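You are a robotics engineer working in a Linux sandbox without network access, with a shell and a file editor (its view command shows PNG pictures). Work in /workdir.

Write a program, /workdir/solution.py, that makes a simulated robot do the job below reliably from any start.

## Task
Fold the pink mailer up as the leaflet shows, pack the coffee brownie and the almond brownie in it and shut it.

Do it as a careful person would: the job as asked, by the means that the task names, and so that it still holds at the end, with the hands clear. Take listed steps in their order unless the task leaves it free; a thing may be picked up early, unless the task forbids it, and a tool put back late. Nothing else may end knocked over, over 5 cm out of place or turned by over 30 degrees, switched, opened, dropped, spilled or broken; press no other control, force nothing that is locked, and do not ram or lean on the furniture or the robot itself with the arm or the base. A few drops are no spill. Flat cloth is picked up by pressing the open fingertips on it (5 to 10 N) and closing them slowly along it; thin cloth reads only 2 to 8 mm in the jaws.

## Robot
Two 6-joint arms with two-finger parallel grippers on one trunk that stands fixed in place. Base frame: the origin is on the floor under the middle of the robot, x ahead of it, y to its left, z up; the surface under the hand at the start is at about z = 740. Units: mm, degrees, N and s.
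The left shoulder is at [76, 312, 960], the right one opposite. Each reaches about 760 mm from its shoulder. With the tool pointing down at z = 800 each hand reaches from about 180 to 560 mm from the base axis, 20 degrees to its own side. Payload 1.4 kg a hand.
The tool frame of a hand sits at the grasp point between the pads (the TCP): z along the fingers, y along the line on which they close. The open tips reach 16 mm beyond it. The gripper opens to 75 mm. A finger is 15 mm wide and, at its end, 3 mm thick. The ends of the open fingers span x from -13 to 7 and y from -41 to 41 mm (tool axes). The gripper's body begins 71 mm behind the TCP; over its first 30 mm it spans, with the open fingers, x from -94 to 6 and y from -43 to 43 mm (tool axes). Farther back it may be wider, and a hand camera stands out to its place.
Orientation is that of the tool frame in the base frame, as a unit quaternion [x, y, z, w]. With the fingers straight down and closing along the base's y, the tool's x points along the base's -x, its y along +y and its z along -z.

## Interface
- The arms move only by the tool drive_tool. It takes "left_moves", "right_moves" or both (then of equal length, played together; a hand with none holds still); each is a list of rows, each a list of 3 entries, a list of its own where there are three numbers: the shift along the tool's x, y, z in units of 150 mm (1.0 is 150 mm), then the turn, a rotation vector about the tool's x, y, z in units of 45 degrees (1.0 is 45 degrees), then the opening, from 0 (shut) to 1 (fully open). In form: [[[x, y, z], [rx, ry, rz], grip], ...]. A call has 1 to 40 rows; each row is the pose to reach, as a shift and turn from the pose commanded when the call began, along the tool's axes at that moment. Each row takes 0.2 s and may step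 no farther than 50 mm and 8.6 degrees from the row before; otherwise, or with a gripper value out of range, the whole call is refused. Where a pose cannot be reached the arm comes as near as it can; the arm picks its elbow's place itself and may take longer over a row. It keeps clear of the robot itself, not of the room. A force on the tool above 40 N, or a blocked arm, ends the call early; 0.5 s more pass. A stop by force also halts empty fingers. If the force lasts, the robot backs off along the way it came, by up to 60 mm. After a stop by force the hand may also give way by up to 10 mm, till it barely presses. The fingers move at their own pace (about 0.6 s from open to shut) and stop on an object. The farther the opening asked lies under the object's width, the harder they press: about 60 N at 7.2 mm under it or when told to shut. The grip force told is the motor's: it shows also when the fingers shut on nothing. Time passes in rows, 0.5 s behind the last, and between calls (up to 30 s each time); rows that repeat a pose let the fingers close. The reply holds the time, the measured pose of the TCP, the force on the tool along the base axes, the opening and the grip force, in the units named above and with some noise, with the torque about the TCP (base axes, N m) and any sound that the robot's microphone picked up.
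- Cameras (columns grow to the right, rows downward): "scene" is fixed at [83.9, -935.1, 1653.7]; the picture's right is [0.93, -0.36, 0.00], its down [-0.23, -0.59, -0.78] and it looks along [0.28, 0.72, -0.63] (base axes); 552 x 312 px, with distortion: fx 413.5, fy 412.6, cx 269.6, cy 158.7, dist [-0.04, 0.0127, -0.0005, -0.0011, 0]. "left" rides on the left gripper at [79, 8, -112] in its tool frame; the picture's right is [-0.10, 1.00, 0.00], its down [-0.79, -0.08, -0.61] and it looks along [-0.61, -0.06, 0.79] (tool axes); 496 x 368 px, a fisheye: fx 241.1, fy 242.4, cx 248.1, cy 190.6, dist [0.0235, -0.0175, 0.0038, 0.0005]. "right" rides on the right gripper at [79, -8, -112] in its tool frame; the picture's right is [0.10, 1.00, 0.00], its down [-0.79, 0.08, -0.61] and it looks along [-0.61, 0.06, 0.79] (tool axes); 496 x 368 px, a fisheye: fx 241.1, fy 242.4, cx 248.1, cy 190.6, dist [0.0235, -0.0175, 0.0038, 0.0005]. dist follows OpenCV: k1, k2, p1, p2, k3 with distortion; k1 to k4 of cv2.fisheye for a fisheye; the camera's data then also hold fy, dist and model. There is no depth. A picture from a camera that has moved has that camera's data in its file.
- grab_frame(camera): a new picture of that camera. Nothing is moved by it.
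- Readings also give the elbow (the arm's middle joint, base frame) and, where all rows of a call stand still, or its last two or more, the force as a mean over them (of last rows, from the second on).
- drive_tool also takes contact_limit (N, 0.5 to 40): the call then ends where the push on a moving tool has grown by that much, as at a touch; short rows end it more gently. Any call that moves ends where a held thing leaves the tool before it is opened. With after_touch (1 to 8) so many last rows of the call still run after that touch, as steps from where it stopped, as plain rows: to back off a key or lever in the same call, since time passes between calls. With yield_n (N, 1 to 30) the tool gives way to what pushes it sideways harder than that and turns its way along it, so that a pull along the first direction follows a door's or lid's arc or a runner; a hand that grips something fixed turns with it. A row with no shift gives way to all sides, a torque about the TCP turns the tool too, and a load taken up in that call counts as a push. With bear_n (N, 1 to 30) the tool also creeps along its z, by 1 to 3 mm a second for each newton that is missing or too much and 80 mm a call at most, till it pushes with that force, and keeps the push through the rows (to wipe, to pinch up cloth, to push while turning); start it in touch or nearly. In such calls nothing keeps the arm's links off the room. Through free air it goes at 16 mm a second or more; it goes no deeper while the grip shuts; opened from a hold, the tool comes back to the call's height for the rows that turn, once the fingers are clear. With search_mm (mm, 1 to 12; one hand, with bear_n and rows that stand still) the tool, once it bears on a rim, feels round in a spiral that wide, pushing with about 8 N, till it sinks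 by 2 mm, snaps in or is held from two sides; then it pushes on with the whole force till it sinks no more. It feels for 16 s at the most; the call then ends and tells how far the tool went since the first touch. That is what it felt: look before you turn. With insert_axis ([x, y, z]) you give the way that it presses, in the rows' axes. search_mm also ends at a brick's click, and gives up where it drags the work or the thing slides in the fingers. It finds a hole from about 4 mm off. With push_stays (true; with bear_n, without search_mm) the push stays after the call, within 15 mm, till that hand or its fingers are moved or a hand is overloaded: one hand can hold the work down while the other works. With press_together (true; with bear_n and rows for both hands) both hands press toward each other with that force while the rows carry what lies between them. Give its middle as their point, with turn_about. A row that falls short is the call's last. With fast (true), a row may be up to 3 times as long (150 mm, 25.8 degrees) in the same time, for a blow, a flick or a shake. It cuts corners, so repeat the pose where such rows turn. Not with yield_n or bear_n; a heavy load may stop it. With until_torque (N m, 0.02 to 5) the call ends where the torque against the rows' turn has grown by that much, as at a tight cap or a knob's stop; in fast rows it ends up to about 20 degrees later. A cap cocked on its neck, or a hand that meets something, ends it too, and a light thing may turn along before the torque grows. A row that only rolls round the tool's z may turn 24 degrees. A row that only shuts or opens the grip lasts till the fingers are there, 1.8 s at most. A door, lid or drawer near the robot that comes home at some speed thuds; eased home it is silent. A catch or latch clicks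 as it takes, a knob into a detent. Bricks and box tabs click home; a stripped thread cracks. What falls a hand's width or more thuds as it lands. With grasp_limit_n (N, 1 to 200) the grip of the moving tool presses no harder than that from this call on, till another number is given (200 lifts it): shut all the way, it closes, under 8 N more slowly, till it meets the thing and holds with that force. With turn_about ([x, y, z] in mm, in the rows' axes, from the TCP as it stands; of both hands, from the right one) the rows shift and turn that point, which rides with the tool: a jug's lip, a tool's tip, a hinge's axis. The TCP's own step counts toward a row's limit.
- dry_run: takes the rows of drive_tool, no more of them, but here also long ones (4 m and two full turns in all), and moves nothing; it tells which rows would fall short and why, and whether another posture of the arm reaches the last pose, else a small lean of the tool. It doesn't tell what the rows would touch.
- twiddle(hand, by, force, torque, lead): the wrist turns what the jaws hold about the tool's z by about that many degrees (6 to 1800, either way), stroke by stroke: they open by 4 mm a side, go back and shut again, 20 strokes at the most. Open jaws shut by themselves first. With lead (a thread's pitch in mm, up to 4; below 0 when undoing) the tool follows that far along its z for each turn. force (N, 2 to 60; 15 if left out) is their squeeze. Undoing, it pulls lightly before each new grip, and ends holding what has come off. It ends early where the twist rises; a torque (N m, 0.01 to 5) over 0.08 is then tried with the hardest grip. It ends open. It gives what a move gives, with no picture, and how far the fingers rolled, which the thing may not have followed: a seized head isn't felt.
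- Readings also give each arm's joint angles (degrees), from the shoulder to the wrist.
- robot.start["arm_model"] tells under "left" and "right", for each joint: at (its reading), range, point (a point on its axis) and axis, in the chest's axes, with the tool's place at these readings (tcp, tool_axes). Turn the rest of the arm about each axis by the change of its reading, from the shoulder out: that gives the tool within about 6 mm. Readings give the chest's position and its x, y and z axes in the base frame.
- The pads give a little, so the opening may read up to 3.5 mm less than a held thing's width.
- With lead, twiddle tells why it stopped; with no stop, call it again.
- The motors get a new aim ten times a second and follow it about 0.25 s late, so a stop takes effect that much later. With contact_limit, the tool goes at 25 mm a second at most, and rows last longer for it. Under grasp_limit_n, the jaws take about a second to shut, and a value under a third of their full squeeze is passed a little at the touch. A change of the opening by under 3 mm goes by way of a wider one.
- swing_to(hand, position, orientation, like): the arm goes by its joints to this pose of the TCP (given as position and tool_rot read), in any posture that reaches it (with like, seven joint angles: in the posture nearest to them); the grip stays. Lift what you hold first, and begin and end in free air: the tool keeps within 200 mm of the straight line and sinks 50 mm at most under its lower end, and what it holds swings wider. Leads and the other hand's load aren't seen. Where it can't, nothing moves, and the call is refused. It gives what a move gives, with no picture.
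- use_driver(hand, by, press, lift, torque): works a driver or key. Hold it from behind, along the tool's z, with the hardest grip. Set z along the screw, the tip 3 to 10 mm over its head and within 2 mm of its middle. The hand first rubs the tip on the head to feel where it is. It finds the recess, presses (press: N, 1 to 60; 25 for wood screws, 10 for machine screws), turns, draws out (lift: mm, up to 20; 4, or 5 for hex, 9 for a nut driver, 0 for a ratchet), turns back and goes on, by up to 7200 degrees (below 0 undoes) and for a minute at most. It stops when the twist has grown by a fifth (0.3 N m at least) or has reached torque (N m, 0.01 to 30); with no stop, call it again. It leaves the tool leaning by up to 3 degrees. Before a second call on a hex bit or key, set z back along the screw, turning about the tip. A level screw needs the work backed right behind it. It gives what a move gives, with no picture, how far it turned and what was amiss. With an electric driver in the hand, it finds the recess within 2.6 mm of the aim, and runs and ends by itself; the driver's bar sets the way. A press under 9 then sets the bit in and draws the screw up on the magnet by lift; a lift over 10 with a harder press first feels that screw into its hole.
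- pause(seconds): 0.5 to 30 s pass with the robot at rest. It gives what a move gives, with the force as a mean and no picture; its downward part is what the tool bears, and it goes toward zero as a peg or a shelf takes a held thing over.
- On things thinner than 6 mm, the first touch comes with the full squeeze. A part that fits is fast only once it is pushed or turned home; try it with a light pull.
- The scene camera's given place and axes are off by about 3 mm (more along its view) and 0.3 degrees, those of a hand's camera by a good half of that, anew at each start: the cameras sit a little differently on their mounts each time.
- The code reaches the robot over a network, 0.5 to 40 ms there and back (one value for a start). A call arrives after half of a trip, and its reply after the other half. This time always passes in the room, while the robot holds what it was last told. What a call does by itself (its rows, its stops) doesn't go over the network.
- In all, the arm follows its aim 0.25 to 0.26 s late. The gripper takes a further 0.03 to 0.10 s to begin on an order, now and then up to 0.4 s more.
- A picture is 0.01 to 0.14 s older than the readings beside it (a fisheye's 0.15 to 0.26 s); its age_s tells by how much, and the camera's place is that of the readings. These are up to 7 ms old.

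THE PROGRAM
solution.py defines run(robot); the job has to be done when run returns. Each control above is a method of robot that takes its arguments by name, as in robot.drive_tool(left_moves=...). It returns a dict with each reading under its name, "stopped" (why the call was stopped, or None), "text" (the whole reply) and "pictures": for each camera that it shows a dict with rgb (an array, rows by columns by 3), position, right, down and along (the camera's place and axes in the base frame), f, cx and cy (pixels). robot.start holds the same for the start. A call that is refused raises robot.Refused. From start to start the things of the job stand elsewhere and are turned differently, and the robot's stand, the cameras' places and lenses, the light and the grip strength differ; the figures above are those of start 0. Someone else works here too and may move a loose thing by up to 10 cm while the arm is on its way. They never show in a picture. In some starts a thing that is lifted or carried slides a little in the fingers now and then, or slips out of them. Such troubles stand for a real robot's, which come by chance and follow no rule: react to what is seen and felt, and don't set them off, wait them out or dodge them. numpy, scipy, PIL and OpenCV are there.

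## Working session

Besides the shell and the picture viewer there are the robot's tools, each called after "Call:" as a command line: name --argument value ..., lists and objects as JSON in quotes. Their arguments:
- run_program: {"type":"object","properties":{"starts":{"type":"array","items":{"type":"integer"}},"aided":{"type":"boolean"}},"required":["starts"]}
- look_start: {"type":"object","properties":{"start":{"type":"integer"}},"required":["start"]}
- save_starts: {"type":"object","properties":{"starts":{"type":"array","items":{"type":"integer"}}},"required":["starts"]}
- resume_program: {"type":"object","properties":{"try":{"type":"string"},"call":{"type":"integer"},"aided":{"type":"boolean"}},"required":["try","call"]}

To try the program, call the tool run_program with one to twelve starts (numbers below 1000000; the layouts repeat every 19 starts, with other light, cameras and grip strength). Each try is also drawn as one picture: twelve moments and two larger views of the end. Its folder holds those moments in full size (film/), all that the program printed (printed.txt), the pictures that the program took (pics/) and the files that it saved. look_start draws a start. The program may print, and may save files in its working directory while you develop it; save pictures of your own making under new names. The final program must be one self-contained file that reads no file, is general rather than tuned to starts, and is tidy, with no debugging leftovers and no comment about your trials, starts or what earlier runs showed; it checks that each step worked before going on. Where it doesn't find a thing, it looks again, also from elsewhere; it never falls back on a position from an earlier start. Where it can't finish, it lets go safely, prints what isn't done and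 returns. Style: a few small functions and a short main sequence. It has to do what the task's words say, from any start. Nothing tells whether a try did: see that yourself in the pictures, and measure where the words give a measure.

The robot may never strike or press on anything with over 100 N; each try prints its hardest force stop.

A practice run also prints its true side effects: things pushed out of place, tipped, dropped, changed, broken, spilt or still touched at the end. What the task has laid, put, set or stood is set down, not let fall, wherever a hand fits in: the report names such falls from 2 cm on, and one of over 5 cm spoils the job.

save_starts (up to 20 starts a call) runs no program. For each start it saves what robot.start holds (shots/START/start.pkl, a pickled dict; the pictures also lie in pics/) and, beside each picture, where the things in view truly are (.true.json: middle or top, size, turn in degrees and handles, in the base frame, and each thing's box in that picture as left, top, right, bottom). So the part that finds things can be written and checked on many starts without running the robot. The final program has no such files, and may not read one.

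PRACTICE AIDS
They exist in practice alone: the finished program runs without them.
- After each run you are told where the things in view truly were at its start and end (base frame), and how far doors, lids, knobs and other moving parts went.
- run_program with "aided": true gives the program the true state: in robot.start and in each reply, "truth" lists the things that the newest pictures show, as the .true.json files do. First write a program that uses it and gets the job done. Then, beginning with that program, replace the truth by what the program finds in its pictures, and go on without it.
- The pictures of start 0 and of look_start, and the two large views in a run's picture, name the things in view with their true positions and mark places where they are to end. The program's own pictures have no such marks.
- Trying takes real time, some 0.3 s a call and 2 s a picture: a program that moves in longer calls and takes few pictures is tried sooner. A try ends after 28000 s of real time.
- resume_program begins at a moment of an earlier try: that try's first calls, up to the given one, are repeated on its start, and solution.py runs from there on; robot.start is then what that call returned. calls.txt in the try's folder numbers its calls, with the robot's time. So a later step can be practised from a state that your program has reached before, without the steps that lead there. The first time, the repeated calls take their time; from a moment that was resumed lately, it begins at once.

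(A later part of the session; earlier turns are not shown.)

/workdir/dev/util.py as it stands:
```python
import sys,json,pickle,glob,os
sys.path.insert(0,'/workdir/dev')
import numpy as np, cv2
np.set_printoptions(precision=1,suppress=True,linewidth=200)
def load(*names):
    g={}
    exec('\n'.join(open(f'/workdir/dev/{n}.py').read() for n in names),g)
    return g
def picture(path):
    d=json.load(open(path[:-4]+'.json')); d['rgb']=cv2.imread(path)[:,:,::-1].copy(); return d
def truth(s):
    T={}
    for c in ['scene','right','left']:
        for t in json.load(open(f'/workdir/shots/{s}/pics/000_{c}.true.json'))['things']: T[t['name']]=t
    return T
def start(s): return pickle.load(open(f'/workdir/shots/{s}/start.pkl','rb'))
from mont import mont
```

```bash
cd /workdir/dev; cat p3_cam.py p4_model.py p5_see.py harness.py
```

```text
# ---------------------------------------------------------------- cameras

class Camera:
    """A picture with its lens and its pose (x right, y down, z along the view)."""

    def __init__(self, picture):
        self.rgb = np.ascontiguousarray(picture["rgb"])
        self.focal = np.array([picture["f"], picture.get("fy", picture["f"])], float)
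        self.centre = np.array([picture["cx"], picture["cy"]], float)
        self.dist = np.array(picture.get("dist", np.zeros(5)), float)
        self.fisheye = picture.get("model") == "fisheye"
        axes = np.column_stack([picture["right"], picture["down"], picture["along"]])
        self.pose = pose(picture["position"], Rotation.from_matrix(axes).as_matrix())

    def pixels(self, p):
        """Pixels of points given in the camera's own frame; -1000 where they lie behind it."""
        k, r = self.dist, np.hypot(p[..., 0], p[..., 1]) + 1e-9
        theta = np.arctan2(r, p[..., 2])
        if self.fisheye:
            t2 = theta ** 2
            xy = p[..., :2] * (theta * (1 + t2 * (k[0] + t2 * (k[1] + t2 * (k[2] + t2 * k[3])))) / r)[..., None]
        else:
            z = np.maximum(p[..., 2], 1e-3)
            x, y = p[..., 0] / z, p[..., 1] / z
            r2 = np.minimum(x * x + y * y, 4)
            g = 1 + r2 * (k[0] + r2 * (k[1] + r2 * k[4]))
            xy = np.stack([x * g + 2 * k[2] * x * y + k[3] * (r2 + 2 * x * x),
                           y * g + 2 * k[3] * x * y + k[2] * (r2 + 2 * y * y)], -1)
        return np.where((theta < (1.4 if self.fisheye else 1.0))[..., None], xy * self.focal + self.centre, -1000.0)

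    def project(self, points):
        return self.pixels(apply(inv(self.pose), points))

    def sample(self, image, px):
        shape = px.shape[:-1]
        flat = px.reshape(-1, 2).astype(np.float32)
        pad = -len(flat) % 1000
        flat = np.vstack([flat, np.zeros((pad, 2), np.float32)]).reshape(-1, 1000, 2)
        out = cv2.remap(image, flat, None, cv2.INTER_LINEAR)
        return out.reshape((-1,) + image.shape[2:])[:int(np.prod(shape))].reshape(shape + image.shape[2:])


# ---------------------------------------------------------------- the mailer
# Its frame: x to the right, y towards the lid, z up, from the middle of the floor's card.

TABLE, CARD = 740.0, 3.0
SIDE, END, HEIGHT = 98.3, 61.5, 63.0
EAR, RIM, INNER, LID, WING = 94.8, 161.5, 168.1, 244.2, 87.0


def mirrored(half):
    return half + [(-x, y) for x, y in half[::-1]]


def panels():
    """Each panel's parent, a point and the axis of its crease, and its outline in the flat blank."""
    notch = [(0, -114.8), (7.1, -117.5), (10.5, -124.5)]
    parts = {"floor": (None, None, None, mirrored([(SIDE, -END), (SIDE, END)])),
             "front": ("floor", (0, -END), -X, mirrored(notch + [(EAR, -124.5), (EAR, -END)])),
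             "back": ("floor", (0, END), X, mirrored([(EAR, END), (EAR, END + HEIGHT)])),
             "lid": ("back", (0, END + HEIGHT), X, mirrored([(WING, END + HEIGHT), (WING, LID)])),
             "tuck": ("lid", (0, LID), X, mirrored([(82.8, LID), (82.8, 284), (77, 295), (67, 301)]))}
    ear = [(EAR, 64), (153.2, 64), (153.2, 107.5), (128, 121.2), (EAR, 123.5)]
    wing = [(WING, 126), (107.5, 132.8), (126.3, 152), (141.7, 176.5), (141.7, 220), (WING, 238)]
    inner = [(INNER, 59.3), (230.4, 56.8), (230.4, 44), (233.2, 43), (233.2, 22), (230.4, 21)]
    for s in (1, -1):
        def part(parent, x, outline, flip=1):
            return parent, (s * x, 0), -s * Y, [(s * u, flip * v) for u, v in outline][::s * flip]

        parts["front ear", s] = part("front", EAR, ear, -1)
        parts["back ear", s] = part("back", EAR, ear)
        parts["wing", s] = part("lid", WING, wing)
        parts["outer", s] = part("floor", SIDE, [(SIDE, -END), (RIM, -END), (RIM, END), (SIDE, END)])
        parts["rim", s] = part(("outer", s), RIM, [(RIM, -59.6), (INNER, -59.3), (INNER, 59.3), (RIM, 59.6)])
        parts["inner", s] = part(("rim", s), INNER, [(u, -v) for u, v in inner] + inner[::-1])
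    return parts


PANELS = panels()


def folded(name, angles):
    """Takes points of a panel from the flat blank to where these angles put them."""
    parent, point, axis, _ = PANELS[name]
    if parent is None:
        return np.eye(4)
    return folded(parent, angles) @ hinge((*point, 0), axis * angles.get(name, 0))


def on_card(points):
    """Which points of the plane lie on the flat blank."""
    outlines = [np.float32(outline) for *_, outline in PANELS.values()]
    return np.array([any(cv2.pointPolygonTest(o, (float(x), float(y)), False) >= 0 for o in outlines) for x, y in points])


def cut_edges(name, step=3.0):
    """Points along a panel's free edges, and the outward directions there."""
    corners = np.array(PANELS[name][3], float)
    points, outward = [], []
    for a, b in zip(corners, np.roll(corners, -1, 0)):
        n = int(np.linalg.norm(b - a) / step)
        points += [a + (b - a) * (i + 0.5) / n for i in range(n)]
        outward += [unit([b[1] - a[1], a[0] - b[0]]) for _ in range(n)]
    points, outward = np.array(points), np.array(outward)
    free = ~(on_card(points + 1.0 * outward) | on_card(points + 5.0 * outward))
    return np.c_[points, np.full(len(points), CARD / 2)][free], np.c_[outward, np.zeros(len(points))][free]


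EDGES = {name: cut_edges(name) for name in PANELS}
OUTLINE, OUTWARD = (np.vstack(column) for column in zip(*EDGES.values()))


# ---------------------------------------------------------------- seeing

def pinkness(rgb):
    logs = np.log(cv2.GaussianBlur(rgb.astype(np.float32), (0, 0), 0.7) + 12)
    return logs[..., 0] + logs[..., 2] - 2 * logs[..., 1]


def find_edges(camera, points, outward, reach):
    """Where the pink ends, near these points of the camera's frame: pixels, normals and which were found."""
    px = camera.pixels(points)
    normal = camera.pixels(points + outward) - px
    normal /= np.linalg.norm(normal, axis=1)[:, None] + 1e-9
    d = np.arange(-reach - 3, reach + 3.01, 0.5)
    line = px[:, None] + d[None, :, None] * normal[:, None]
    pink, light = camera.sample(pinkness(camera.rgb), line), camera.sample(camera.rgb.max(2), line)
    fall = (pink[:, 4:-8] - pink[:, 8:-4]) * (np.minimum(light[:, :-12], light[:, 12:]) > 80)
    k, i = fall[:, 1:-1].argmax(1) + 1, np.arange(len(px))
    a, b, c = fall[i, k - 1], fall[i, k], fall[i, k + 1]
    shift = d[6:-6][k] + 0.25 * np.clip((a - c) / (a - 2 * b + c - 1e-9), -2, 2)
    return px + shift[:, None] * normal, normal, b > 0.15


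def fit_blank(camera, seen, reaches=(25, 15, 8, 4, 3)):
    """The flat blank's pose in the camera's frame, how firmly the edges fix it, and how many agree."""
    along = np.cross(Z, OUTWARD)
    for reach in reaches:
        points = apply(seen, OUTLINE)
        tangent = camera.pixels(points + along @ seen[:3, :3].T) - camera.pixels(points)
        target, _, found = find_edges(camera, points, OUTWARD @ seen[:3, :3].T, reach)
        normal = (tangent[:, ::-1] * [1, -1] / (np.linalg.norm(tangent, axis=1)[:, None] + 1e-9))[found]
        for _ in range(5):
            miss, J = slopes(lambda x: ((camera.pixels(apply(nudge(x) @ seen, OUTLINE[found])) - target[found]) * normal).sum(1), np.zeros(6))
            weight = 1 / (1 + (miss / (0.3 + reach / 8)) ** 2)
            firm = (J.T * weight) @ J + np.diag([1, 1, 1, 10, 10, 10]) * (0.3 if reach > 10 else 1e-3)
            seen = nudge(-np.linalg.solve(firm, (J.T * weight) @ miss)) @ seen
    return seen, firm, int((abs(miss) < 0.8).sum())


def sight(hands, arm, box):
    """Takes the flat blank, as this arm's camera sees it, for the arm's calibration."""
    camera = hands.look(arm.name)
    mount = inv(arm.reading) @ camera.pose
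    guess = arm.camera_pose(arm.angles, arm.lead, mount, arm.error)
    seen, firm, agree = fit_blank(camera, inv(guess) @ box)
    if agree < 110:
        return False
    spread = 8 * np.linalg.inv(firm) + np.diag([0.4, 0.4, 0.4, 0.1, 0.1, 0.1]) ** 2
    arm.sights.append((arm.angles, arm.lead, mount, box @ inv(seen), np.linalg.cholesky(np.linalg.inv(spread)).T))
    arm.calibrate()
    return True


# ---- development harness
import pickle, time, base64, sys, os, traceback
np.set_printoptions(precision=1, suppress=True, linewidth=200)
LOGF = None
def log(*a):
    global LOGF
    if LOGF is None: LOGF = open('log.txt', 'w')
    print(*a, file=LOGF, flush=True)
class Spy:
    def __init__(s, robot, n=0):
        s.robot, s.start, s.Refused, s.n, s.truth, s.shots, s.hands, s.t = robot, robot.start, robot.Refused, n, {}, [], None, 0
        s.note(robot.start)
    def note(s, r):
        s.fresh = {t['name'].replace('pink mailer ', ''): t for t in r.get('truth') or []}
        s.truth.update(s.fresh); s.t = r.get('t', s.t)
    def __getattr__(s, name):
        def call(**k):
            r = getattr(s.robot, name)(**k); s.n += 1; s.note(r)
            if r.get('stopped'): log(f'  #{s.n} STOPPED', r['stopped'][:110])
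            extra = [l for l in r['text'].split('\n') if l and not l.startswith(('left_', 'right_', 'chest', 't:', 'left joints', 'right joints', 'taken', 'stops so far', 'stopped in'))]
            if extra and name != 'dry_run': log(f'  #{s.n} t={s.t}', extra)
            if name == 'grab_frame':
                p = r['pictures'][k['camera']]; cam = Camera(p); arm = getattr(s.hands, k['camera'], None)
                T = cam.pose if arm is None else arm.camera_pose(arm.angles, arm.lead, inv(arm.reading) @ cam.pose, arm.error)
                s.shots.append(dict(n=s.n, cam=k['camera'], pic=p, pose=T, truth=dict(s.fresh), tools={a.name: (a.place, a.gap) for a in s.hands.both}, box=getattr(s.hands,'box',None)))
            return r
        return call
    def dump(s): pickle.dump(s.shots, open('shots.pkl', 'wb'))
SHORT = {'front wall': 'F', 'back wall': 'B', 'lid': 'Lid', 'tuck flap': 'Tk'}
def angles(spy):
    f = lambda n: SHORT.get(n) or ''.join(w[0] for w in n.split()).replace('l', 'L', 1).replace('r', 'R', 1) if n[0] in 'lr' else SHORT.get(n, n)
    m = spy.fresh.get('pink mailer')
    now = {f(n): round(t['now']) for n, t in sorted(spy.fresh.items()) if 'now' in t}
    if m: now['box'] = '%d,%d,%d,%d' % (*m['centre'][:2], m['yaw'], m['tilt'])
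    old = vars(spy).setdefault('told', {}); new = {k: v for k, v in now.items() if (v != old.get(k) if k == 'box' else abs(v - old.get(k, 0)) > 1)}; old.update(new)
    return ' '.join(f'{k}={v}' for k, v in new.items())
def felt(a):
    J = slopes(lambda q: apply(a.forward(q), a.point), a.q)[1]; C = J @ np.diag(180 / np.pi / STIFFNESS) @ J.T
    return a.push + np.linalg.solve(C, apply(a.aim, a.point) - apply(a.place, a.point))
def report(hands, tag, cam=None):
    spy = hands.robot
    if cam: hands.look(cam)
    B = inv(hands.box)
    log(f'#{spy.n} {tag}:', angles(spy) if cam else '', *[f'| {a.name[0]} tip{ints(apply(B @ a.place, a.point))} off{ints(B[:3, :3] @ (apply(a.place, a.point) - apply(a.aim, a.point)))} F{ints(B[:3, :3] @ felt(a))} g{a.gap:.0f}/{getattr(hands, "reply", {}).get(a.name + "_grasp_force", 0):.0f}N' for a in hands.both if a.place[2, 3] < 915 and (a.push[2] > -17 or np.linalg.norm(apart(a.place, a.aim)[:2]) > 5 or not hands.other(a).push.any())])
def ints(v): return '(' + ','.join(str(int(round(x))) for x in v) + ')'
def checkpoint(hands, tag):
    spy = hands.robot
    state = {k: v for k, v in vars(hands).items() if k not in ('robot', 'left', 'right', 'both', 'reply', 'play', 'give_up')}
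    pickle.dump(dict(n=spy.n, state=state, arms=[vars(a) for a in hands.both]), open(f'ck_{tag}.pkl', 'wb')); log(f'== checkpoint {tag} call {spy.n} t={spy.t}')
RESUME = None
def begin(robot):
    ck = pickle.loads(base64.b64decode(RESUME)) if RESUME else None
    spy = Spy(robot, ck['n'] if ck else 0)
    if not ck:
        hands = Hands(spy)
    else:
        hands = Hands.__new__(Hands); hands.robot = spy; vars(hands).update(ck['state'])
        hands.both = hands.left, hands.right = Arm.__new__(Arm), Arm.__new__(Arm)
        for a, v in zip(hands.both, ck['arms']): a.point = TIP; vars(a).update(v)
    spy.hands = hands
    return hands
def true_box(spy):
    T = spy.truth; m = T['pink mailer']; P = []; Q = []
    for n, p in {'left front ear': (-122.3, -91.8), 'right front ear': (122.3, -91.8), 'left back ear': (-122.3, 91.8), 'right back ear': (122.3, 91.8), 'left inner wall': (-199.2, 0), 'right inner wall': (199.2, 0), 'lid': (0, 184.6), 'front wall': (0, -92.9), 'back wall': (0, 93), 'pink mailer': (0, 0), 'left outer wall': (-130, 0), 'right outer wall': (130, 0)}.items():
        if n in T: P.append(complex(*p)); Q.append(complex(*T[n]['centre'][:2]))
    P, Q = np.array(P), np.array(Q); r = ((Q - Q.mean()) * np.conj(P - P.mean())).sum(); r /= abs(r); c = Q.mean() - r * P.mean()
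    return pose([c.real, c.imag, 741.5], turn(Z * np.degrees(np.angle(r))))
LONG = {'front': 'front wall', 'back': 'back wall', 'lid': 'lid', 'tuck': 'tuck flap', **{(k, s): w + ' ' + n for s, w in ((1, 'right'), (-1, 'left')) for k, n in {'front ear': 'front ear', 'back ear': 'back ear', 'wing': 'lid wing', 'outer': 'outer wall', 'rim': 'wall top', 'inner': 'inner wall'}.items()}}
def locate(hands, guess=None):
    if globals().get('DRY'):
        if guess is not None: hands.box = guess
        return
    hands.look('scene'); T = hands.robot.fresh
    if 'pink mailer' not in T: log('  not in view'); return
    hands.angles = {n: hands.robot.truth.get(LONG[n], {}).get('now', 0) for n in LONG}
    Q, A = [], []
    for n, p, a in [('front wall', -1j * END, -1), ('back wall', 1j * END, 1), ('right outer wall', SIDE, -1j), ('left outer wall', -SIDE, 1j)]:
        if n in T: Q.append((complex(*T[n]['pivot'][:2]), p)); A.append(complex(*T[n]['axis'][:2]) / a)
    Q.append((complex(*T['pink mailer']['centre'][:2]), 0)); A.append(np.exp(1j * np.radians(T['pink mailer']['yaw'])))
    r = np.mean(A); r /= abs(r); c = np.mean([q - r * p for q, p in Q])
    hands.box = pose([c.real, c.imag, 741.5], turn(Z * np.degrees(np.angle(r)))); log(f'  located {c.real:.1f} {c.imag:.1f} {np.degrees(np.angle(r)):.1f}', angles(hands.robot))
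def run(robot):
    t0 = time.time(); hands = begin(robot)
    try: experiment(hands)
    except Exception: log(traceback.format_exc()); print(traceback.format_exc()[-600:])
    hands.robot.dump(); log('wall', round(time.time() - t0), 'sim', hands.robot.t)
def traced(hands, n, cam='scene', least=12):
    """long paths are played n rows at a time, with a report after each part"""
    def play(*paths, **o):
        count = max(len(p.rows) for p in paths)
        if count < least or not any(r[2].any() and r[2][2] > -12 for p in paths for r in p.rows): return Hands.play(hands, *paths, **o)
        rows = [p.wait(count - len(p.rows)).rows for p in paths]
        for i in range(0, count, n):
            for p, r in zip(paths, rows): p.rows = r[i:i + n]
            if not Hands.play(hands, *paths, **o): return False
            report(hands, f'row {i + n}', cam)
            if hasattr(hands, 'give_up') and hands.give_up(): raise NotDone('given up')
        return True
    if n: hands.play = play
    else: vars(hands).pop('play', None)
```

```bash
cd /workdir/dev; cat sim.py loc.py; cat /tmp/a3.py /tmp/a4.py; cat old_seat.txt
```

```text
"""My own small physics model of the arms and the card, from measured values. Offers the robot's calls."""
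import os,sys,pickle,copy
os.environ['MUJOCO_GL']='disable'
sys.path.insert(0,'/workdir/dev')
import mujoco
from util import *
K=load('p1_math','p2_arm','p3_cam','p4_model'); globals().update({k:K[k] for k in 'Arm pose inv apply turn turn_of PANELS folded X Y Z Rotation SHOULDER UPPER FORE CRANK WRIST WRIST_IN_TOOL FRICTION LOW HIGH sin cos unit heading nudge'.split()})
KP=np.array([80,80,80,10,10,10.]); KD=np.array([5,5,5,1.5,1.5,1.5])
NAME={'floor':'pink mailer','front':'front wall','back':'back wall','lid':'lid','tuck':'tuck flap'}
for s,w in((1,'right'),(-1,'left')):
    for k,n in{'front ear':'front ear','back ear':'back ear','wing':'lid wing','outer':'outer wall','rim':'wall top','inner':'inner wall'}.items(): NAME[k,s]=w+' '+n
def tag(n): return n if isinstance(n,str) else ('R' if n[1]>0 else 'L')+n[0].replace(' ','_')
CREASE=dict(front=4.5,back=4.5,lid=4.1,tuck=3.9,wing=2.65,outer=2.9,rim=2.9,inner=2.9); CREASE['front ear']=CREASE['back ear']=1.44
HINGES=[n for n in PANELS if n!='floor']
def f(v,k=1e-3): return ' '.join(f'{x*k:.6g}' for x in np.ravel(v))
def quat(R): return f(np.roll(Rotation.from_matrix(R).as_quat(),1),1)
def xml(mu,mucard):
    meshes=[]
    def mesh(name,V): meshes.append(f'<mesh name="{name}" vertex="{f(V)}"/>'); return f'type="mesh" mesh="{name}"'
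    def panel(n,origin):
        parent,point,axis,outline=PANELS[n]; o=np.array(outline,float); p=np.r_[point,0] if parent else np.zeros(3)
        if n[0]=='inner': o=o[abs(o[:,0])<231]
        if 'ear' in n[0]: o[:,1]=np.sign(o[:,1])*np.maximum(abs(o[:,1]),65.3)
        lo,hi=o.min(0),o.max(0)
        if n in('floor','front','back','lid') or n[0] in('outer','rim'): g=f'type="box" pos="{f(np.r_[(lo+hi)/2,0]-p)}" size="{f(np.r_[(hi-lo)/2,1.5])}"'
        else: g=mesh(tag(n),[np.r_[q,z]-p for q in o for z in(-1.5,1.5)])
        j=f'<joint name="{tag(n)}" axis="{f(axis,1)}" stiffness="{0.72*CREASE[n if isinstance(n,str) else n[0]]*180/np.pi/1000}" frictionloss="{0.72*CREASE[n if isinstance(n,str) else n[0]]*9/1000}" solreffriction="0.004 1" solimpfriction="0.999 0.9999 0.001" damping="0.004" armature="2e-5" range="-178 178" limited="true"/>' if parent else '<joint type="free" name="floor"/>'
        return f'<body name="{tag(n)}" pos="{f(p-origin)}">{j}<geom name="{tag(n)}" class="card" {g}/>'+''.join(panel(c,p) for c in PANELS if PANELS[c][0]==n)+'</body>'
    def ring(z,s):
        lo=np.interp(-z,[-16,38,53,71],[-8,-60,-94,-94]); t=np.interp(-z,[-16,0,20,40,60,71],[3,5,11.5,21,32,32])
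        return [(x,s*y,z) for x in(4,lo) for y in(0,t)]
    def arm(a,s):
        J=lambda i,ax: f'<joint name="{a}{i}" axis="{ax}" damping="{KD[i]}" armature="{0.04 if i<3 else 0.005}" frictionloss="{np.radians(FRICTION[i])*KP[i]}" solreffriction="0.004 1" solimpfriction="0.999 0.9999 0.001"/>'
        fingers=''.join(f'<body name="{a}f{k}" gravcomp="1"><joint name="{a}f{k}" type="slide" axis="0 {k} 0" armature="0.6" damping="120" range="0 0.0375" limited="true"/>'+''.join(f'<geom name="{a}_finger{"+" if k>0 else "-"}{i}" class="hand" mass="0.02" {mesh(f"{a}f{k}{i}",ring(z0,k)+ring(z1,k))}/>' for i,(z0,z1) in enumerate([(16,0),(0,-20),(-20,-38),(-38,-71)]))+'</body>' for k in(1,-1))
        Rt=np.diag([-1.,1,-1]); e=FORE*np.array([-sin(CRANK),0,cos(CRANK)])
        return f'''<body name="{a}0" pos="{f([60,-300*s,960])}" gravcomp="1">{J(0,f"0 0 {s}")}<geom class="ghost" size="0.03" mass="0.5"/>
<body pos="{f([SHOULDER,0,0])}" gravcomp="1">{J(1,"0 1 0")}<geom name="{a}_upper" class="hand" type="capsule" size="0.034" fromto="0 0 0.02 0 0 {UPPER/1000}" mass="1.2"/>
<body pos="{f([0,0,UPPER])}" gravcomp="1">{J(2,"0 1 0")}<geom name="{a}_fore" class="hand" type="capsule" size="0.03" fromto="-0.06 0 0 {f(e)}" mass="1"/>
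<body pos="{f(e)}" gravcomp="1">{J(3,"0 1 0")}<geom name="{a}_wrist" class="hand" type="capsule" size="0.034" fromto="{f([0,0,WRIST])} {f([70,0,WRIST])}" mass="0.4"/>
<body pos="{f([0,0,WRIST])}" quat="{quat(turn(Y*180)@turn(X*90*s))}" gravcomp="1">{J(4,f"{-s} 0 0")}<geom class="ghost" size="0.03" mass="0.3"/>
<body gravcomp="1">{J(5,f"0 0 {-s}")}<geom class="ghost" size="0.03" mass="0.1"/>
<body name="{a}tool" pos="{f(-Rt@WRIST_IN_TOOL)}" quat="{quat(Rt)}" gravcomp="1">
<geom name="{a}_body" class="hand" type="box" pos="-0.044 0 -0.086" size="0.05 0.043 0.015" mass="0.3"/>
<geom name="{a}_motor" class="hand" type="cylinder" pos="-0.044 0 -0.135" size="0.031 0.035" mass="0.3"/>
<geom name="{a}_cam" class="hand" type="box" pos="0.08 0 -0.118" size="0.016 0.018 0.016" mass="0.03"/>
<geom name="{a}_bracket" class="hand" type="box" pos="0.03 0 -0.121" size="0.04 0.01 0.006" mass="0.01"/>{fingers}</body></body></body></body></body></body></body>'''
    world=panel('floor',np.zeros(3))+arm('l',-1)+arm('r',1)+''.join(f'<body name="b{i}" pos="0.4 {y} 0.75"><joint type="free" name="b{i}"/><geom name="brownie{i}" class="card" type="box" size="0.0525 0.02 0.01" mass="0.06" friction="0.5"/></body>' for i,y in enumerate((.6,-.6)))
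    act=''.join(f'<position joint="{a}{i}" kp="{KP[i]}"/>' for a in'lr' for i in range(6))+''.join(f'<position joint="{a}f1" kp="33000" forcerange="-120 120" forcelimited="true"/>' for a in'lr')
    eq=''.join(f'<joint joint1="{a}f1" joint2="{a}f-1" solref="0.004 1" solimp="0.99 0.999 0.001"/>' for a in'lr')
    ex=''.join(f'<exclude body1="floor" body2="{k}inner"/>' for k in'LR')
    return f'''<mujoco><compiler angle="degree"/><option timestep="0.002" integrator="implicitfast" cone="elliptic" impratio="5" iterations="40" tolerance="1e-7" noslip_iterations="2"/>
<default><geom solref="0.004 1" solimp="0.99 0.999 0.0005"/>
<default class="card"><geom density="165" friction="{mucard}" contype="1" conaffinity="15"/></default>
<default class="hand"><geom friction="{mu}" contype="2" conaffinity="9"/></default><default class="ghost"><geom contype="0" conaffinity="0" group="3"/></default></default>
<asset>{"".join(meshes)}</asset><worldbody><geom name="table" type="plane" size="2 2 1" pos="0 0 0.74" friction="0.35" contype="8" conaffinity="3"/>
<geom name="trunk" type="box" pos="0.01 0 0.82" size="0.15 0.445 0.035" contype="8" conaffinity="3"/>{world}</worldbody><contact>{ex}</contact><equality>{eq}</equality><actuator>{act}</actuator></mujoco>'''.replace('name="l_','contype="4" conaffinity="11" name="l_')
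BASE=start(17)
class Sim:
    class Refused(Exception): pass
    def __init__(s,box=(410,0,-90),angles={},seed=0,noise=0.0,mu=0.7,mucard=0.4,stiff=1.0):
        s.args=dict(seed=seed,noise=noise,mu=mu,mucard=mucard,stiff=stiff); s.m=m=mujoco.MjModel.from_xml_string(xml(mu,mucard)); s.d=d=mujoco.MjData(m); r=np.random.default_rng(seed)
        adr=lambda n: m.joint(n).qposadr[0]
        s.h=np.array([adr(tag(n)) for n in HINGES]); s.j={a:np.array([adr(f'{a[0]}{i}') for i in range(6)]) for a in('left','right')}; s.g={a:adr(a[0]+'f1') for a in s.j}
        for n in HINGES: m.joint(tag(n)).stiffness[0]*=stiff
        s.off={a:r.normal(0,0.13*noise,6) for a in s.j}
        for a in s.j:
            for i in range(6): m.joint(f'{a[0]}{i}').frictionloss[0]*=1+0.2*noise*r.uniform(-1,1)
        st={k:v for k,v in BASE.items() if k!='pictures'}; st['chest position']=[0,0,960]; st['chest axes']=np.eye(3).tolist()
        s.kin={a:Arm(st,a) for a in s.j}; s.target={a:s.kin[a].angles.copy() for a in s.j}; s.command={a:s.kin[a].reading for a in s.j}; s.grip={a:1. for a in s.j}; s.jaw={a:1. for a in s.j}; s.limit={a:60 for a in s.j}
        for a in s.j: d.qpos[s.j[a]]=np.radians(s.target[a]+s.off[a]); d.qpos[s.g[a]]=d.qpos[adr(a[0]+'f-1')]=0.0375
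        s.locked={1:False,-1:False}; s.set(box,angles); s.film=[]; s.touch={}; s.start=dict(st); s.run(0.3); s.start.update(s.reply()); s.start['truth']=s.truth()
    def set(s,box=None,angles=None):
        if box is not None: s.d.qpos[:7]=[box[0]/1e3,box[1]/1e3,.7415,cos(box[2]/2),0,0,sin(box[2]/2)]
        if angles is not None:
            a=np.array([angles.get(n,angles.get(n[0],0)) for n in HINGES],float); s.d.qpos[s.h]=np.radians(a); s.m.qpos_spring[s.h]=np.radians(np.maximum(0,a-8.5+8*np.cos(np.radians(a))*[n=='back' for n in HINGES])*(a>5))
            for n in('front','back'):
                if angles.get(n,0)>48: s.m.qpos_spring[s.h[HINGES.index(n)]]=np.radians(65+2*(n=='back'))
            for k in(1,-1):
                if all(angles.get((n,k),angles.get(n,0))>85 for n in('outer','rim','inner')): s.lock(k)
        s.d.qvel[:]=0; mujoco.mj_forward(s.m,s.d)
    def lock(s,k):
        s.locked[k]=True
        for n in('outer','rim','inner'): j=s.m.joint(tag((n,k))); j.stiffness[0]=5; s.m.qpos_spring[j.qposadr[0]]=np.pi/2; j.damping[0]=0.03
    def angles(s): return dict(zip(HINGES,np.degrees(s.d.qpos[s.h])))
    def box(s): return pose(s.d.qpos[:3]*1e3,s.d.xmat[s.m.body('floor').id].reshape(3,3))
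    def save(s): return pickle.dumps(dict(args=s.args,qpos=s.d.qpos,spring=s.m.qpos_spring,time=s.d.time,**{k:getattr(s,k) for k in'target command grip jaw limit locked'.split()}))
    @staticmethod
    def load(b,**args):
        c=pickle.loads(b); s=Sim(**{**c.pop('args'),**args}); s.d.qpos[:]=c.pop('qpos'); s.m.qpos_spring[:]=c.pop('spring'); s.d.time=c.pop('time'); s.d.qvel[:]=0; vars(s).update(c)
        for k in(1,-1):
            if s.locked[k]: s.lock(k)
        mujoco.mj_forward(s.m,s.d); s.start.update(s.reply()); return s
    def contacts(s):
        out={}; F=np.zeros(6); total={'l':np.zeros(3),'r':np.zeros(3)}; B=inv(s.box())
        for i,c in enumerate(s.d.contact):
            a,b=s.m.geom(c.geom1).name,s.m.geom(c.geom2).name; mujoco.mj_contactForce(s.m,s.d,i,F); w=c.frame.reshape(3,3).T@F[:3]
            for n,k in((a,-1),(b,1)):
                if n[1]=='_': total[n[0]]+=k*w
            if F[0]>0.01 and('table' not in(a,b) or '_' in(a[1],b[1])):
                key=tuple(sorted((a,b),key=lambda n:(n[1]!='_',n))); e=out.setdefault(key,[0,np.zeros(3)]); e[0]+=F[0]; e[1]+=F[0]*apply(B,c.pos*1e3)
        return {k:(v[0],v[1]/v[0]) for k,v in out.items()},total
    def said(s,least=0.15): return ' '.join(f"{a}>{b}:{F:.1f}@{p[0]:.0f},{p[1]:.0f},{p[2]:.0f}" for(a,b),(F,p) in s.contacts()[0].items() if F>least)
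    def run(s,seconds,goal=None,watch=None):
        n=int(round(seconds/0.02)); first=dict(s.target); m,d=s.m,s.d; free=np.array([not(h[0] in('outer','rim','inner') and s.locked[h[1]]) for h in HINGES])
        for i in range(1,n+1):
            for k,a in enumerate(s.j):
                if goal and a in goal: s.target[a]=first[a]+(goal[a]-first[a])*i/n
                d.ctrl[6*k:6*k+6]=np.radians(s.target[a]+s.off[a]); s.jaw[a]+=np.clip(s.grip[a]-s.jaw[a],-.033,.033); d.ctrl[12+k]=s.jaw[a]*0.0375-(0.002 if s.jaw[a]<=0 else 0); m.actuator_forcerange[12+k]=[-2*s.limit[a],120]
            mujoco.mj_step(m,d,10)
            t=np.degrees(d.qpos[s.h]); r=np.degrees(m.qpos_spring[s.h]); r2=np.maximum(r,np.where(t>27,.575*(t-27),t-27)); r2=np.minimum(r2,np.where(t>-27,t+27,.575*(t+27))); m.qpos_spring[s.h[free]]=np.radians(r2[free])
            if i%5==0:
                A=s.angles()
                for k in(1,-1):
                    if not s.locked[k] and A['outer',k]>60:
                        p=apply(folded(('inner',k),A),[k*230.4,0,0])
                        if abs(p[0]*k-91.7)<2.2 and p[2]<3: s.lock(k); free=np.array([not(h[0] in('outer','rim','inner') and s.locked[h[1]]) for h in HINGES]); s.sound='click'
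                C,total=s.contacts()
                for key,(F,p) in C.items(): s.touch[key]=max(s.touch.get(key,0),F)
                if watch and max(np.linalg.norm(total[a[0]]) for a in watch)>40: return 'stopped: the force on the tool passed its limit at 40 N'
    def reply(s,stopped=None):
        r=dict(t=round(s.d.time,1),stopped=stopped,text='heard a click' if getattr(s,'sound',None) else ''); s.sound=None; total=s.contacts()[1]
        for k,a in enumerate(s.j):
            T=s.kin[a].forward(np.degrees(s.d.qpos[s.j[a]])-s.off[a]); r[a+'_position']=T[:3,3].tolist(); r[a+'_tool_rot']=Rotation.from_matrix(T[:3,:3]).as_quat().tolist()
            r[a+'_finger_gap']=s.d.qpos[s.g[a]]*2e3; r[a+'_contact_force']=total[a[0]].tolist(); r[a+'_grasp_force']=max(0,-s.d.actuator_force[12+k]/2)
        return r
    def drive_tool(s,left_moves=None,right_moves=None,grasp_limit_n=None,**o):
        moves={a:v for a,v in(('left',left_moves),('right',right_moves)) if v}; first=dict(s.command); stopped=None; far=False
        for a in moves:
            if grasp_limit_n: s.limit[a]=min(60,grasp_limit_n)
        for i in range(len(next(iter(moves.values())))):
            goal={}
            for a in moves:
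                p,w,s.grip[a]=moves[a][i]; s.command[a]=first[a]@pose(np.array(p)*150,turn(np.array(w)*45)); goal[a]=np.clip(s.kin[a].inverse(s.command[a]),LOW-3,HIGH+3)
            stopped=s.run(0.2,goal,moves)
            if s.every and i%s.every==0: s.snap()
            if stopped:
                for a in s.j: s.target[a]=np.degrees(s.d.qpos[s.j[a]])-s.off[a]; s.command[a]=s.kin[a].forward(s.target[a])
                break
        s.run(0.4); return s.reply(stopped)
    every=0
    def swing_to(s,hand,position,orientation):
        s.command[hand]=pose(position,Rotation.from_quat(orientation).as_matrix()); s.run(0.4,{hand:s.kin[hand].inverse(s.command[hand])}); return s.reply()
    def pause(s,seconds): s.run(seconds); return s.reply()
    def truth(s):
        B=s.box(); A=s.angles(); out=[dict(name='pink mailer',centre=B[:3,3].round().tolist(),yaw=round(heading(B[:3,0]),1),tilt=round(np.degrees(np.arccos(min(1,B[2,2])))))]
        for n in HINGES:
            T=B@folded(n,A); o=np.array(PANELS[n][3]); out.append(dict(name='pink mailer '+NAME[n],now=A[n],centre=apply(T,np.r_[(o.min(0)+o.max(0))/2,0]).tolist(),pivot=apply(T,np.r_[PANELS[n][1],0]).tolist(),axis=(T[:3,:3]@PANELS[n][2]).tolist()))
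        for i,n in enumerate(('coffee brownie','almond brownie')):
            b=s.d.body(f'b{i}'); out.append(dict(name=n,centre=(b.xpos*1e3).tolist(),yaw=heading(b.xmat.reshape(3,3)[:,0]),tilt=np.degrees(np.arccos(min(1,b.xmat[8])))))
        return out
    def grab_frame(s,camera): r=s.reply(); r['truth']=s.truth(); r['pictures']={camera:dict(rgb=np.zeros((2,2,3),np.uint8),f=1,cx=0,cy=0,right=X,down=Y,along=Z,position=[0,0,0])}; return r
    def snap(s,label=''): s.film.append((label,s.d.qpos.copy()))
    def render(s,qpos=None,eye=(500,-420,380),at=(0,0,45),size=(330,250),span=430,frame=None):
        d=mujoco.MjData(s.m); d.qpos[:]=s.d.qpos if qpos is None else qpos; mujoco.mj_kinematics(s.m,d)
        B=frame if frame is not None else pose(d.qpos[:3]*1e3,turn(Z*heading(d.xmat[s.m.body('floor').id].reshape(3,3)[:,0]))); e,a=apply(B,eye),apply(B,at); z=unit(a-e); x=unit(np.cross(z,Z)); y=np.cross(z,x); w,h=size
        u,v=np.meshgrid(np.arange(w)-w/2,np.arange(h)-h/2); V=z*(np.linalg.norm(a-e)*w/span)+u[...,None]*x+v[...,None]*y; V=(V/np.linalg.norm(V,axis=2,keepdims=True)).reshape(-1,3)
        g=np.zeros(len(V),np.int32); D=np.zeros(len(V)); N=np.zeros(len(V)*3); groups=s.m.geom_group.copy()
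        for i in range(s.m.ngeom):
            if s.m.geom(i).name.endswith(('trunk','upper','fore')): s.m.geom_group[i]=3
        mujoco.mj_multiRay(s.m,d,e/1e3,V.ravel(),np.array([1,1,1,0,0,0],np.uint8),1,-1,g,D,N,len(V),10); s.m.geom_group[:]=groups
        def colour(n): return (215,225,230) if n=='table' else (120,190,120) if n[:2]=='l_' else (220,150,100) if n[:2]=='r_' else (90,200,240) if 'ear' in n or 'wing' in n else (80,110,150) if 'brownie' in n else (230,150,230) if 'inner' in n or 'tuck' in n else (170,150,250)
        C=np.array([colour(s.m.geom(i).name+'  ') if s.m.geom(i).name!='table' else (215,225,230) for i in range(s.m.ngeom)]+[(255,255,255)],float)
        im=(C[g]*(0.6+0.4*abs(N.reshape(-1,3)@unit(B[:3,:3]@[.45,-.25,.85])))[:,None]).reshape(h,w,3); g=g.reshape(h,w); im[1:][g[1:]!=g[:-1]]*=.55; im[:,1:][g[:,1:]!=g[:,:-1]]*=.55
        return im.astype(np.uint8)
    def sheet(s,frames=None,cols=4,out='/workdir/v/m.png',**view):
        ims=[]
        for label,q in frames or s.film: im=s.render(q,**view); cv2.putText(im,label[:40],(3,13),0,0.45,(0,0,0),1); ims.append(im)
        mont(ims,1,cols,out)
"""helpers to run solution pieces on my own model"""
import sys,glob,time; sys.path.insert(0,'/workdir/dev')
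from sim import *
def program():
    G={}; exec(compile(''.join(open(f).read() for f in sorted(glob.glob('/workdir/dev/p[0-9]*_*.py')))+open('/workdir/dev/harness.py').read(),'prog','exec'),G); G['STEP']=False; return G
def setup(sim,G=None,quiet=False,park=True):
    G=G or program(); G['log']=(lambda *a:None) if quiet else print; hands=G['begin'](sim); hands.box=pose(np.r_[sim.box()[:2,3],741.5],turn(Z*heading(sim.box()[:3,0])))
    def report(hands,tag,cam=None):
        sim.snap(tag)
        if quiet: return
        hands.robot.note(dict(truth=sim.truth())); B=inv(hands.box)
        print(f'{tag}:',short(sim.angles()),*[f'| {a.name[0]} off{(B[:3,:3]@(apply(a.place,a.point)-apply(a.aim,a.point))).round().astype(int)} g{a.gap:.0f}' for a in hands.both if a.place[2,3]<860 and a.push[2]>-17],'||',' '.join(w for w in sim.said().split() if not(w[1]=='_' and '>floor' in w)))
    G['report']=report; G['checkpoint']=lambda *a: None
    if park: hands.place(*[G['Path'](a).jaws(0).swing(G['spot']([330,380,170])) for a in hands.both],within=9)
    return G,hands
import multiprocessing as mp
def short(A,least=3):
    return ' '.join(f'{tag(n).replace("_ear","E").replace("front","F").replace("back","B")}={A[n]:.0f}' for n in HINGES if abs(A[n])>least)
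def limits(G,hands,sim):
    """watches commanded rows for joint limits, the trunk and the other arm"""
    worst=sim.worst=dict(limit=99,told=999,trunk=999); row=G['Arm'].row
    def watched(a,q,*r):
        T=row(a,q,*r); a.told=a.inverse(T); a.k=getattr(a,'k',0)+1
        worst['limit']=min(worst['limit'],(q-LOW).min(),(HIGH-q).min(),q[2]-21)
        if a.k%3==0:
            A=a.balls(a.told,a.grip*75)[7:]; worst['trunk']=min(worst['trunk'],(np.linalg.norm(np.maximum(0,abs(A[:,:3]-[10,0,820])-[150,445,35]),axis=1)-A[:,3]).min())
        a.trail=getattr(a,'trail',[])+[(a.told,a.grip)]
        return T
    G['Arm'].row=watched; play=G['Hands'].play
    def played(h,*p,**o):
        for a in h.both: a.trail=[(getattr(a,'told',a.q),a.grip)]
        r=play(h,*p,**o); n=max(len(a.trail) for a in h.both)
        for i in list(range(1,n,2))+[n-1]: worst['told']=min(worst['told'],G['clearance'](*[a.balls(a.trail[min(i,len(a.trail)-1)][0],a.trail[min(i,len(a.trail)-1)][1]*75) for a in h.both]))
        if not r: sim.stops=getattr(sim,'stops',0)+1
        return r
    G['Hands'].play=played
MU=[0.7,0.45]
def world(seed,box,angles,noise=1.0,code='',quiet=True):
    r=np.random.default_rng(seed+1000); k=noise if seed else 0
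    A={n:(lambda a:a+(r.normal(0,1.5)*k if 5<abs(a)<88 else 0))(angles.get(n,angles.get(n[0],0))) for n in HINGES}
    sim=Sim(np.array(box)+k*r.normal(0,[5,5,1.5]),A,seed,k,mu=MU[0]+0.15*k*r.uniform(-1,1),mucard=MU[1]+0.25*MU[1]*k*r.uniform(-1,1),stiff=1+0.1*k*r.uniform(-1,1))
    G=program(); exec(code,G); G,hands=setup(sim,G,quiet); limits(G,hands,sim)
    def locate(h,guess=None):
        h.box=pose(np.r_[sim.box()[:2,3]+k*r.normal(0,1.2,2),741.5],turn(Z*(heading(sim.box()[:3,0])+k*r.normal(0,.4))))
        h.angles={n:a+k*r.normal(0,1.5) for n,a in sim.angles().items()}
    G['locate']=locate; locate(hands); sim.touch={}; sim.t0=sim.d.time; sim.b0=sim.box(); G['sim']=sim
    return sim,G,hands
def summary(sim,hide=()):
    T={}
    for(a,b),F in sim.touch.items():
        if a[1]=='_' and F>1: k=a.rstrip('+-0123')+'>'+b; T[k]=max(T.get(k,0),F)
    D=inv(sim.b0)@sim.box()
    return f"{short(sim.angles())} | moved {D[0,3]:.0f},{D[1,3]:.0f},{heading(D[:3,0]):.0f} {'LOCK'*sum(sim.locked.values())} {'STOP'*getattr(sim,'stops',0)} t{sim.d.time-sim.t0:.0f} "+' '.join(f'{k}{v:.0f}' for k,v in sim.worst.items() if v<dict(limit=1,told=25,trunk=35)[k])+' | '+' '.join(f'{k}:{F:.0f}' for k,F in T.items() if k not in hide)
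def _one(a):
    seed,box,angles,noise,code,hide=a; sim,G,hands=world(seed,box,angles,noise,code)
    try: G['step'](hands)
    except G['NotDone'] as e: return f'{seed}: NOTDONE {e} '+summary(sim,hide)
    return f'{seed}: '+getattr(sim,'note','')+summary(sim,hide)
def trials(code,box,angles,seeds=range(6),noise=1.0,hide=()):
    with mp.Pool(2) as p:
        for line in p.imap(_one,[(s,box,angles,noise,code,hide) for s in seeds]): print(line[:260])
def show(code,box,angles,seed=0,noise=1.0,**view):
    sim,G,hands=world(seed,box,angles,noise,code,quiet=False); G['STEP']=True
    try: G['step'](hands)
    except G['NotDone'] as e: print('NOTDONE',e)
    print(summary(sim)); sim.sheet(**view); return sim
def trace(sim,every=2,least=0.3,skip=()):
    """prints contacts as they change"""
    run=sim.run; st=dict(n=0,last=None)
    def traced(seconds,*a,**k):
        r=run(seconds,*a,**k); st['n']+=1; C={k:v for k,v in sim.contacts()[0].items() if v[0]>least and not any(k[0].startswith(x) for x in skip)}; keys=frozenset((a.rstrip('0123'),b) for a,b in C)
        if keys!=st['last'] or(keys and st['n']%every==0): print(f'  t{sim.d.time-sim.t0:.1f}',short(sim.angles()),'|',' '.join(f"{a}>{b}:{F:.1f}@{p[0]:.0f},{p[1]:.0f},{p[2]:.0f}" for(a,b),(F,p) in C.items()))
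        st['last']=keys; return r
    sim.run=traced
import sys; sys.path.insert(0,'/workdir/dev')
from loc import *
code='''
def step(hands): press_ears(hands,hands.left)
'''
show(code,(436,-2,-90),{'back':56,'inner':16,'front':65,'front ear':89,'back ear':80},eye=(-100,-560,330),at=(0,0,65),size=(300,220),span=480)
for last in(22,12): trials(code+f'LAST={last}',(436,-2,-90),{'back':56,'inner':16,'front':65,'front ear':89,'back ear':80},range(1,9))
import sys; sys.path.insert(0,'/workdir/dev')
from loc import *
code='''
def step(hands): press_ears(hands,hands.left)
'''
sim,G,hands=world(0,(436,-2,-90),{'back':72,'inner':0,'front':73,'front ear':89,'back ear':80},code=code)
run=sim.run
def tr(*a,**k):
    r=run(*a,**k); s=sim.said()
    if s:
        T=inv(sim.box())@pose(sim.d.body('ltool').xpos*1e3,sim.d.body('ltool').xmat.reshape(3,3)); A=sim.angles()
        print(f"F{A['front']:.0f} B{A['back']:.0f} g{sim.d.qpos[sim.g['left']]*2e3:.0f}",apply(T,[-45,0,-22]),'y',T[:3,1]*57,s)
    return r
sim.run=tr
G['report']=lambda *a: sys.exit()
G['step'](hands)
def seat(hands, arm, wall):
    """Bears down on an ear with the flank of the fingers till its wall stands upright."""
    def at(angle):
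        ear = (wall + " ear", 1)
        return sideways(apply(folded(ear, {wall: angle, ear: hands.angles[ear[0], arm.side]}), [150, ENDS[wall] * 109, 0]), 68)

    first = hands.angles[wall]
    hands.place(hands.path(arm, FLANK).jaws(0).swing(pose([30, 0, 50]) @ at(first)).to(pose(Z * 14) @ at(first), pace=15), within=3)
    path = hands.path(arm, FLANK).to(at(first), pace=4).to(push=-Z * 4).wait(1)
    for angle, force in np.linspace((first, 4), (90, 11), 6):
        path.to(at(angle), push=-Z * force, pace=5)
    hands.play(path.wait(1))
    report(hands, wall + ' seated', 'scene')


def clamp_ears(hands, arm):
    """Takes both ears of a side lightly, so that each wall stays where it is put, and holds the floor down."""
    def at(z):
        return sideways([97, -4, z], 0)

    hands.place(hands.path(arm, PAD).jaws(46).swing(at(120)).to(at(30), pace=20))
    hands.play(hands.path(arm, PAD).to(at(7), pace=4).jaws(0, 6), grasp_limit_n=4)
    hands.play(hands.path(arm, PAD).to(at(1.5), pace=1.5).to(push=-Z * 16).wait(1))
    report(hands, 'clamped', 'scene')


def square_walls(hands, arm):
    other = hands.other(arm)
    seat(hands, arm, "back")
    clamp_ears(hands, other)
    hands.play(lift_off(hands, arm, 45))
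    seat(hands, arm, "front")
    hands.play(hands.path(other, PAD).wait(3), grasp_limit_n=30)
    hands.play(lift_off(hands, arm, 45).by(X * 90))
    report(hands, 'squared', 'scene')
```

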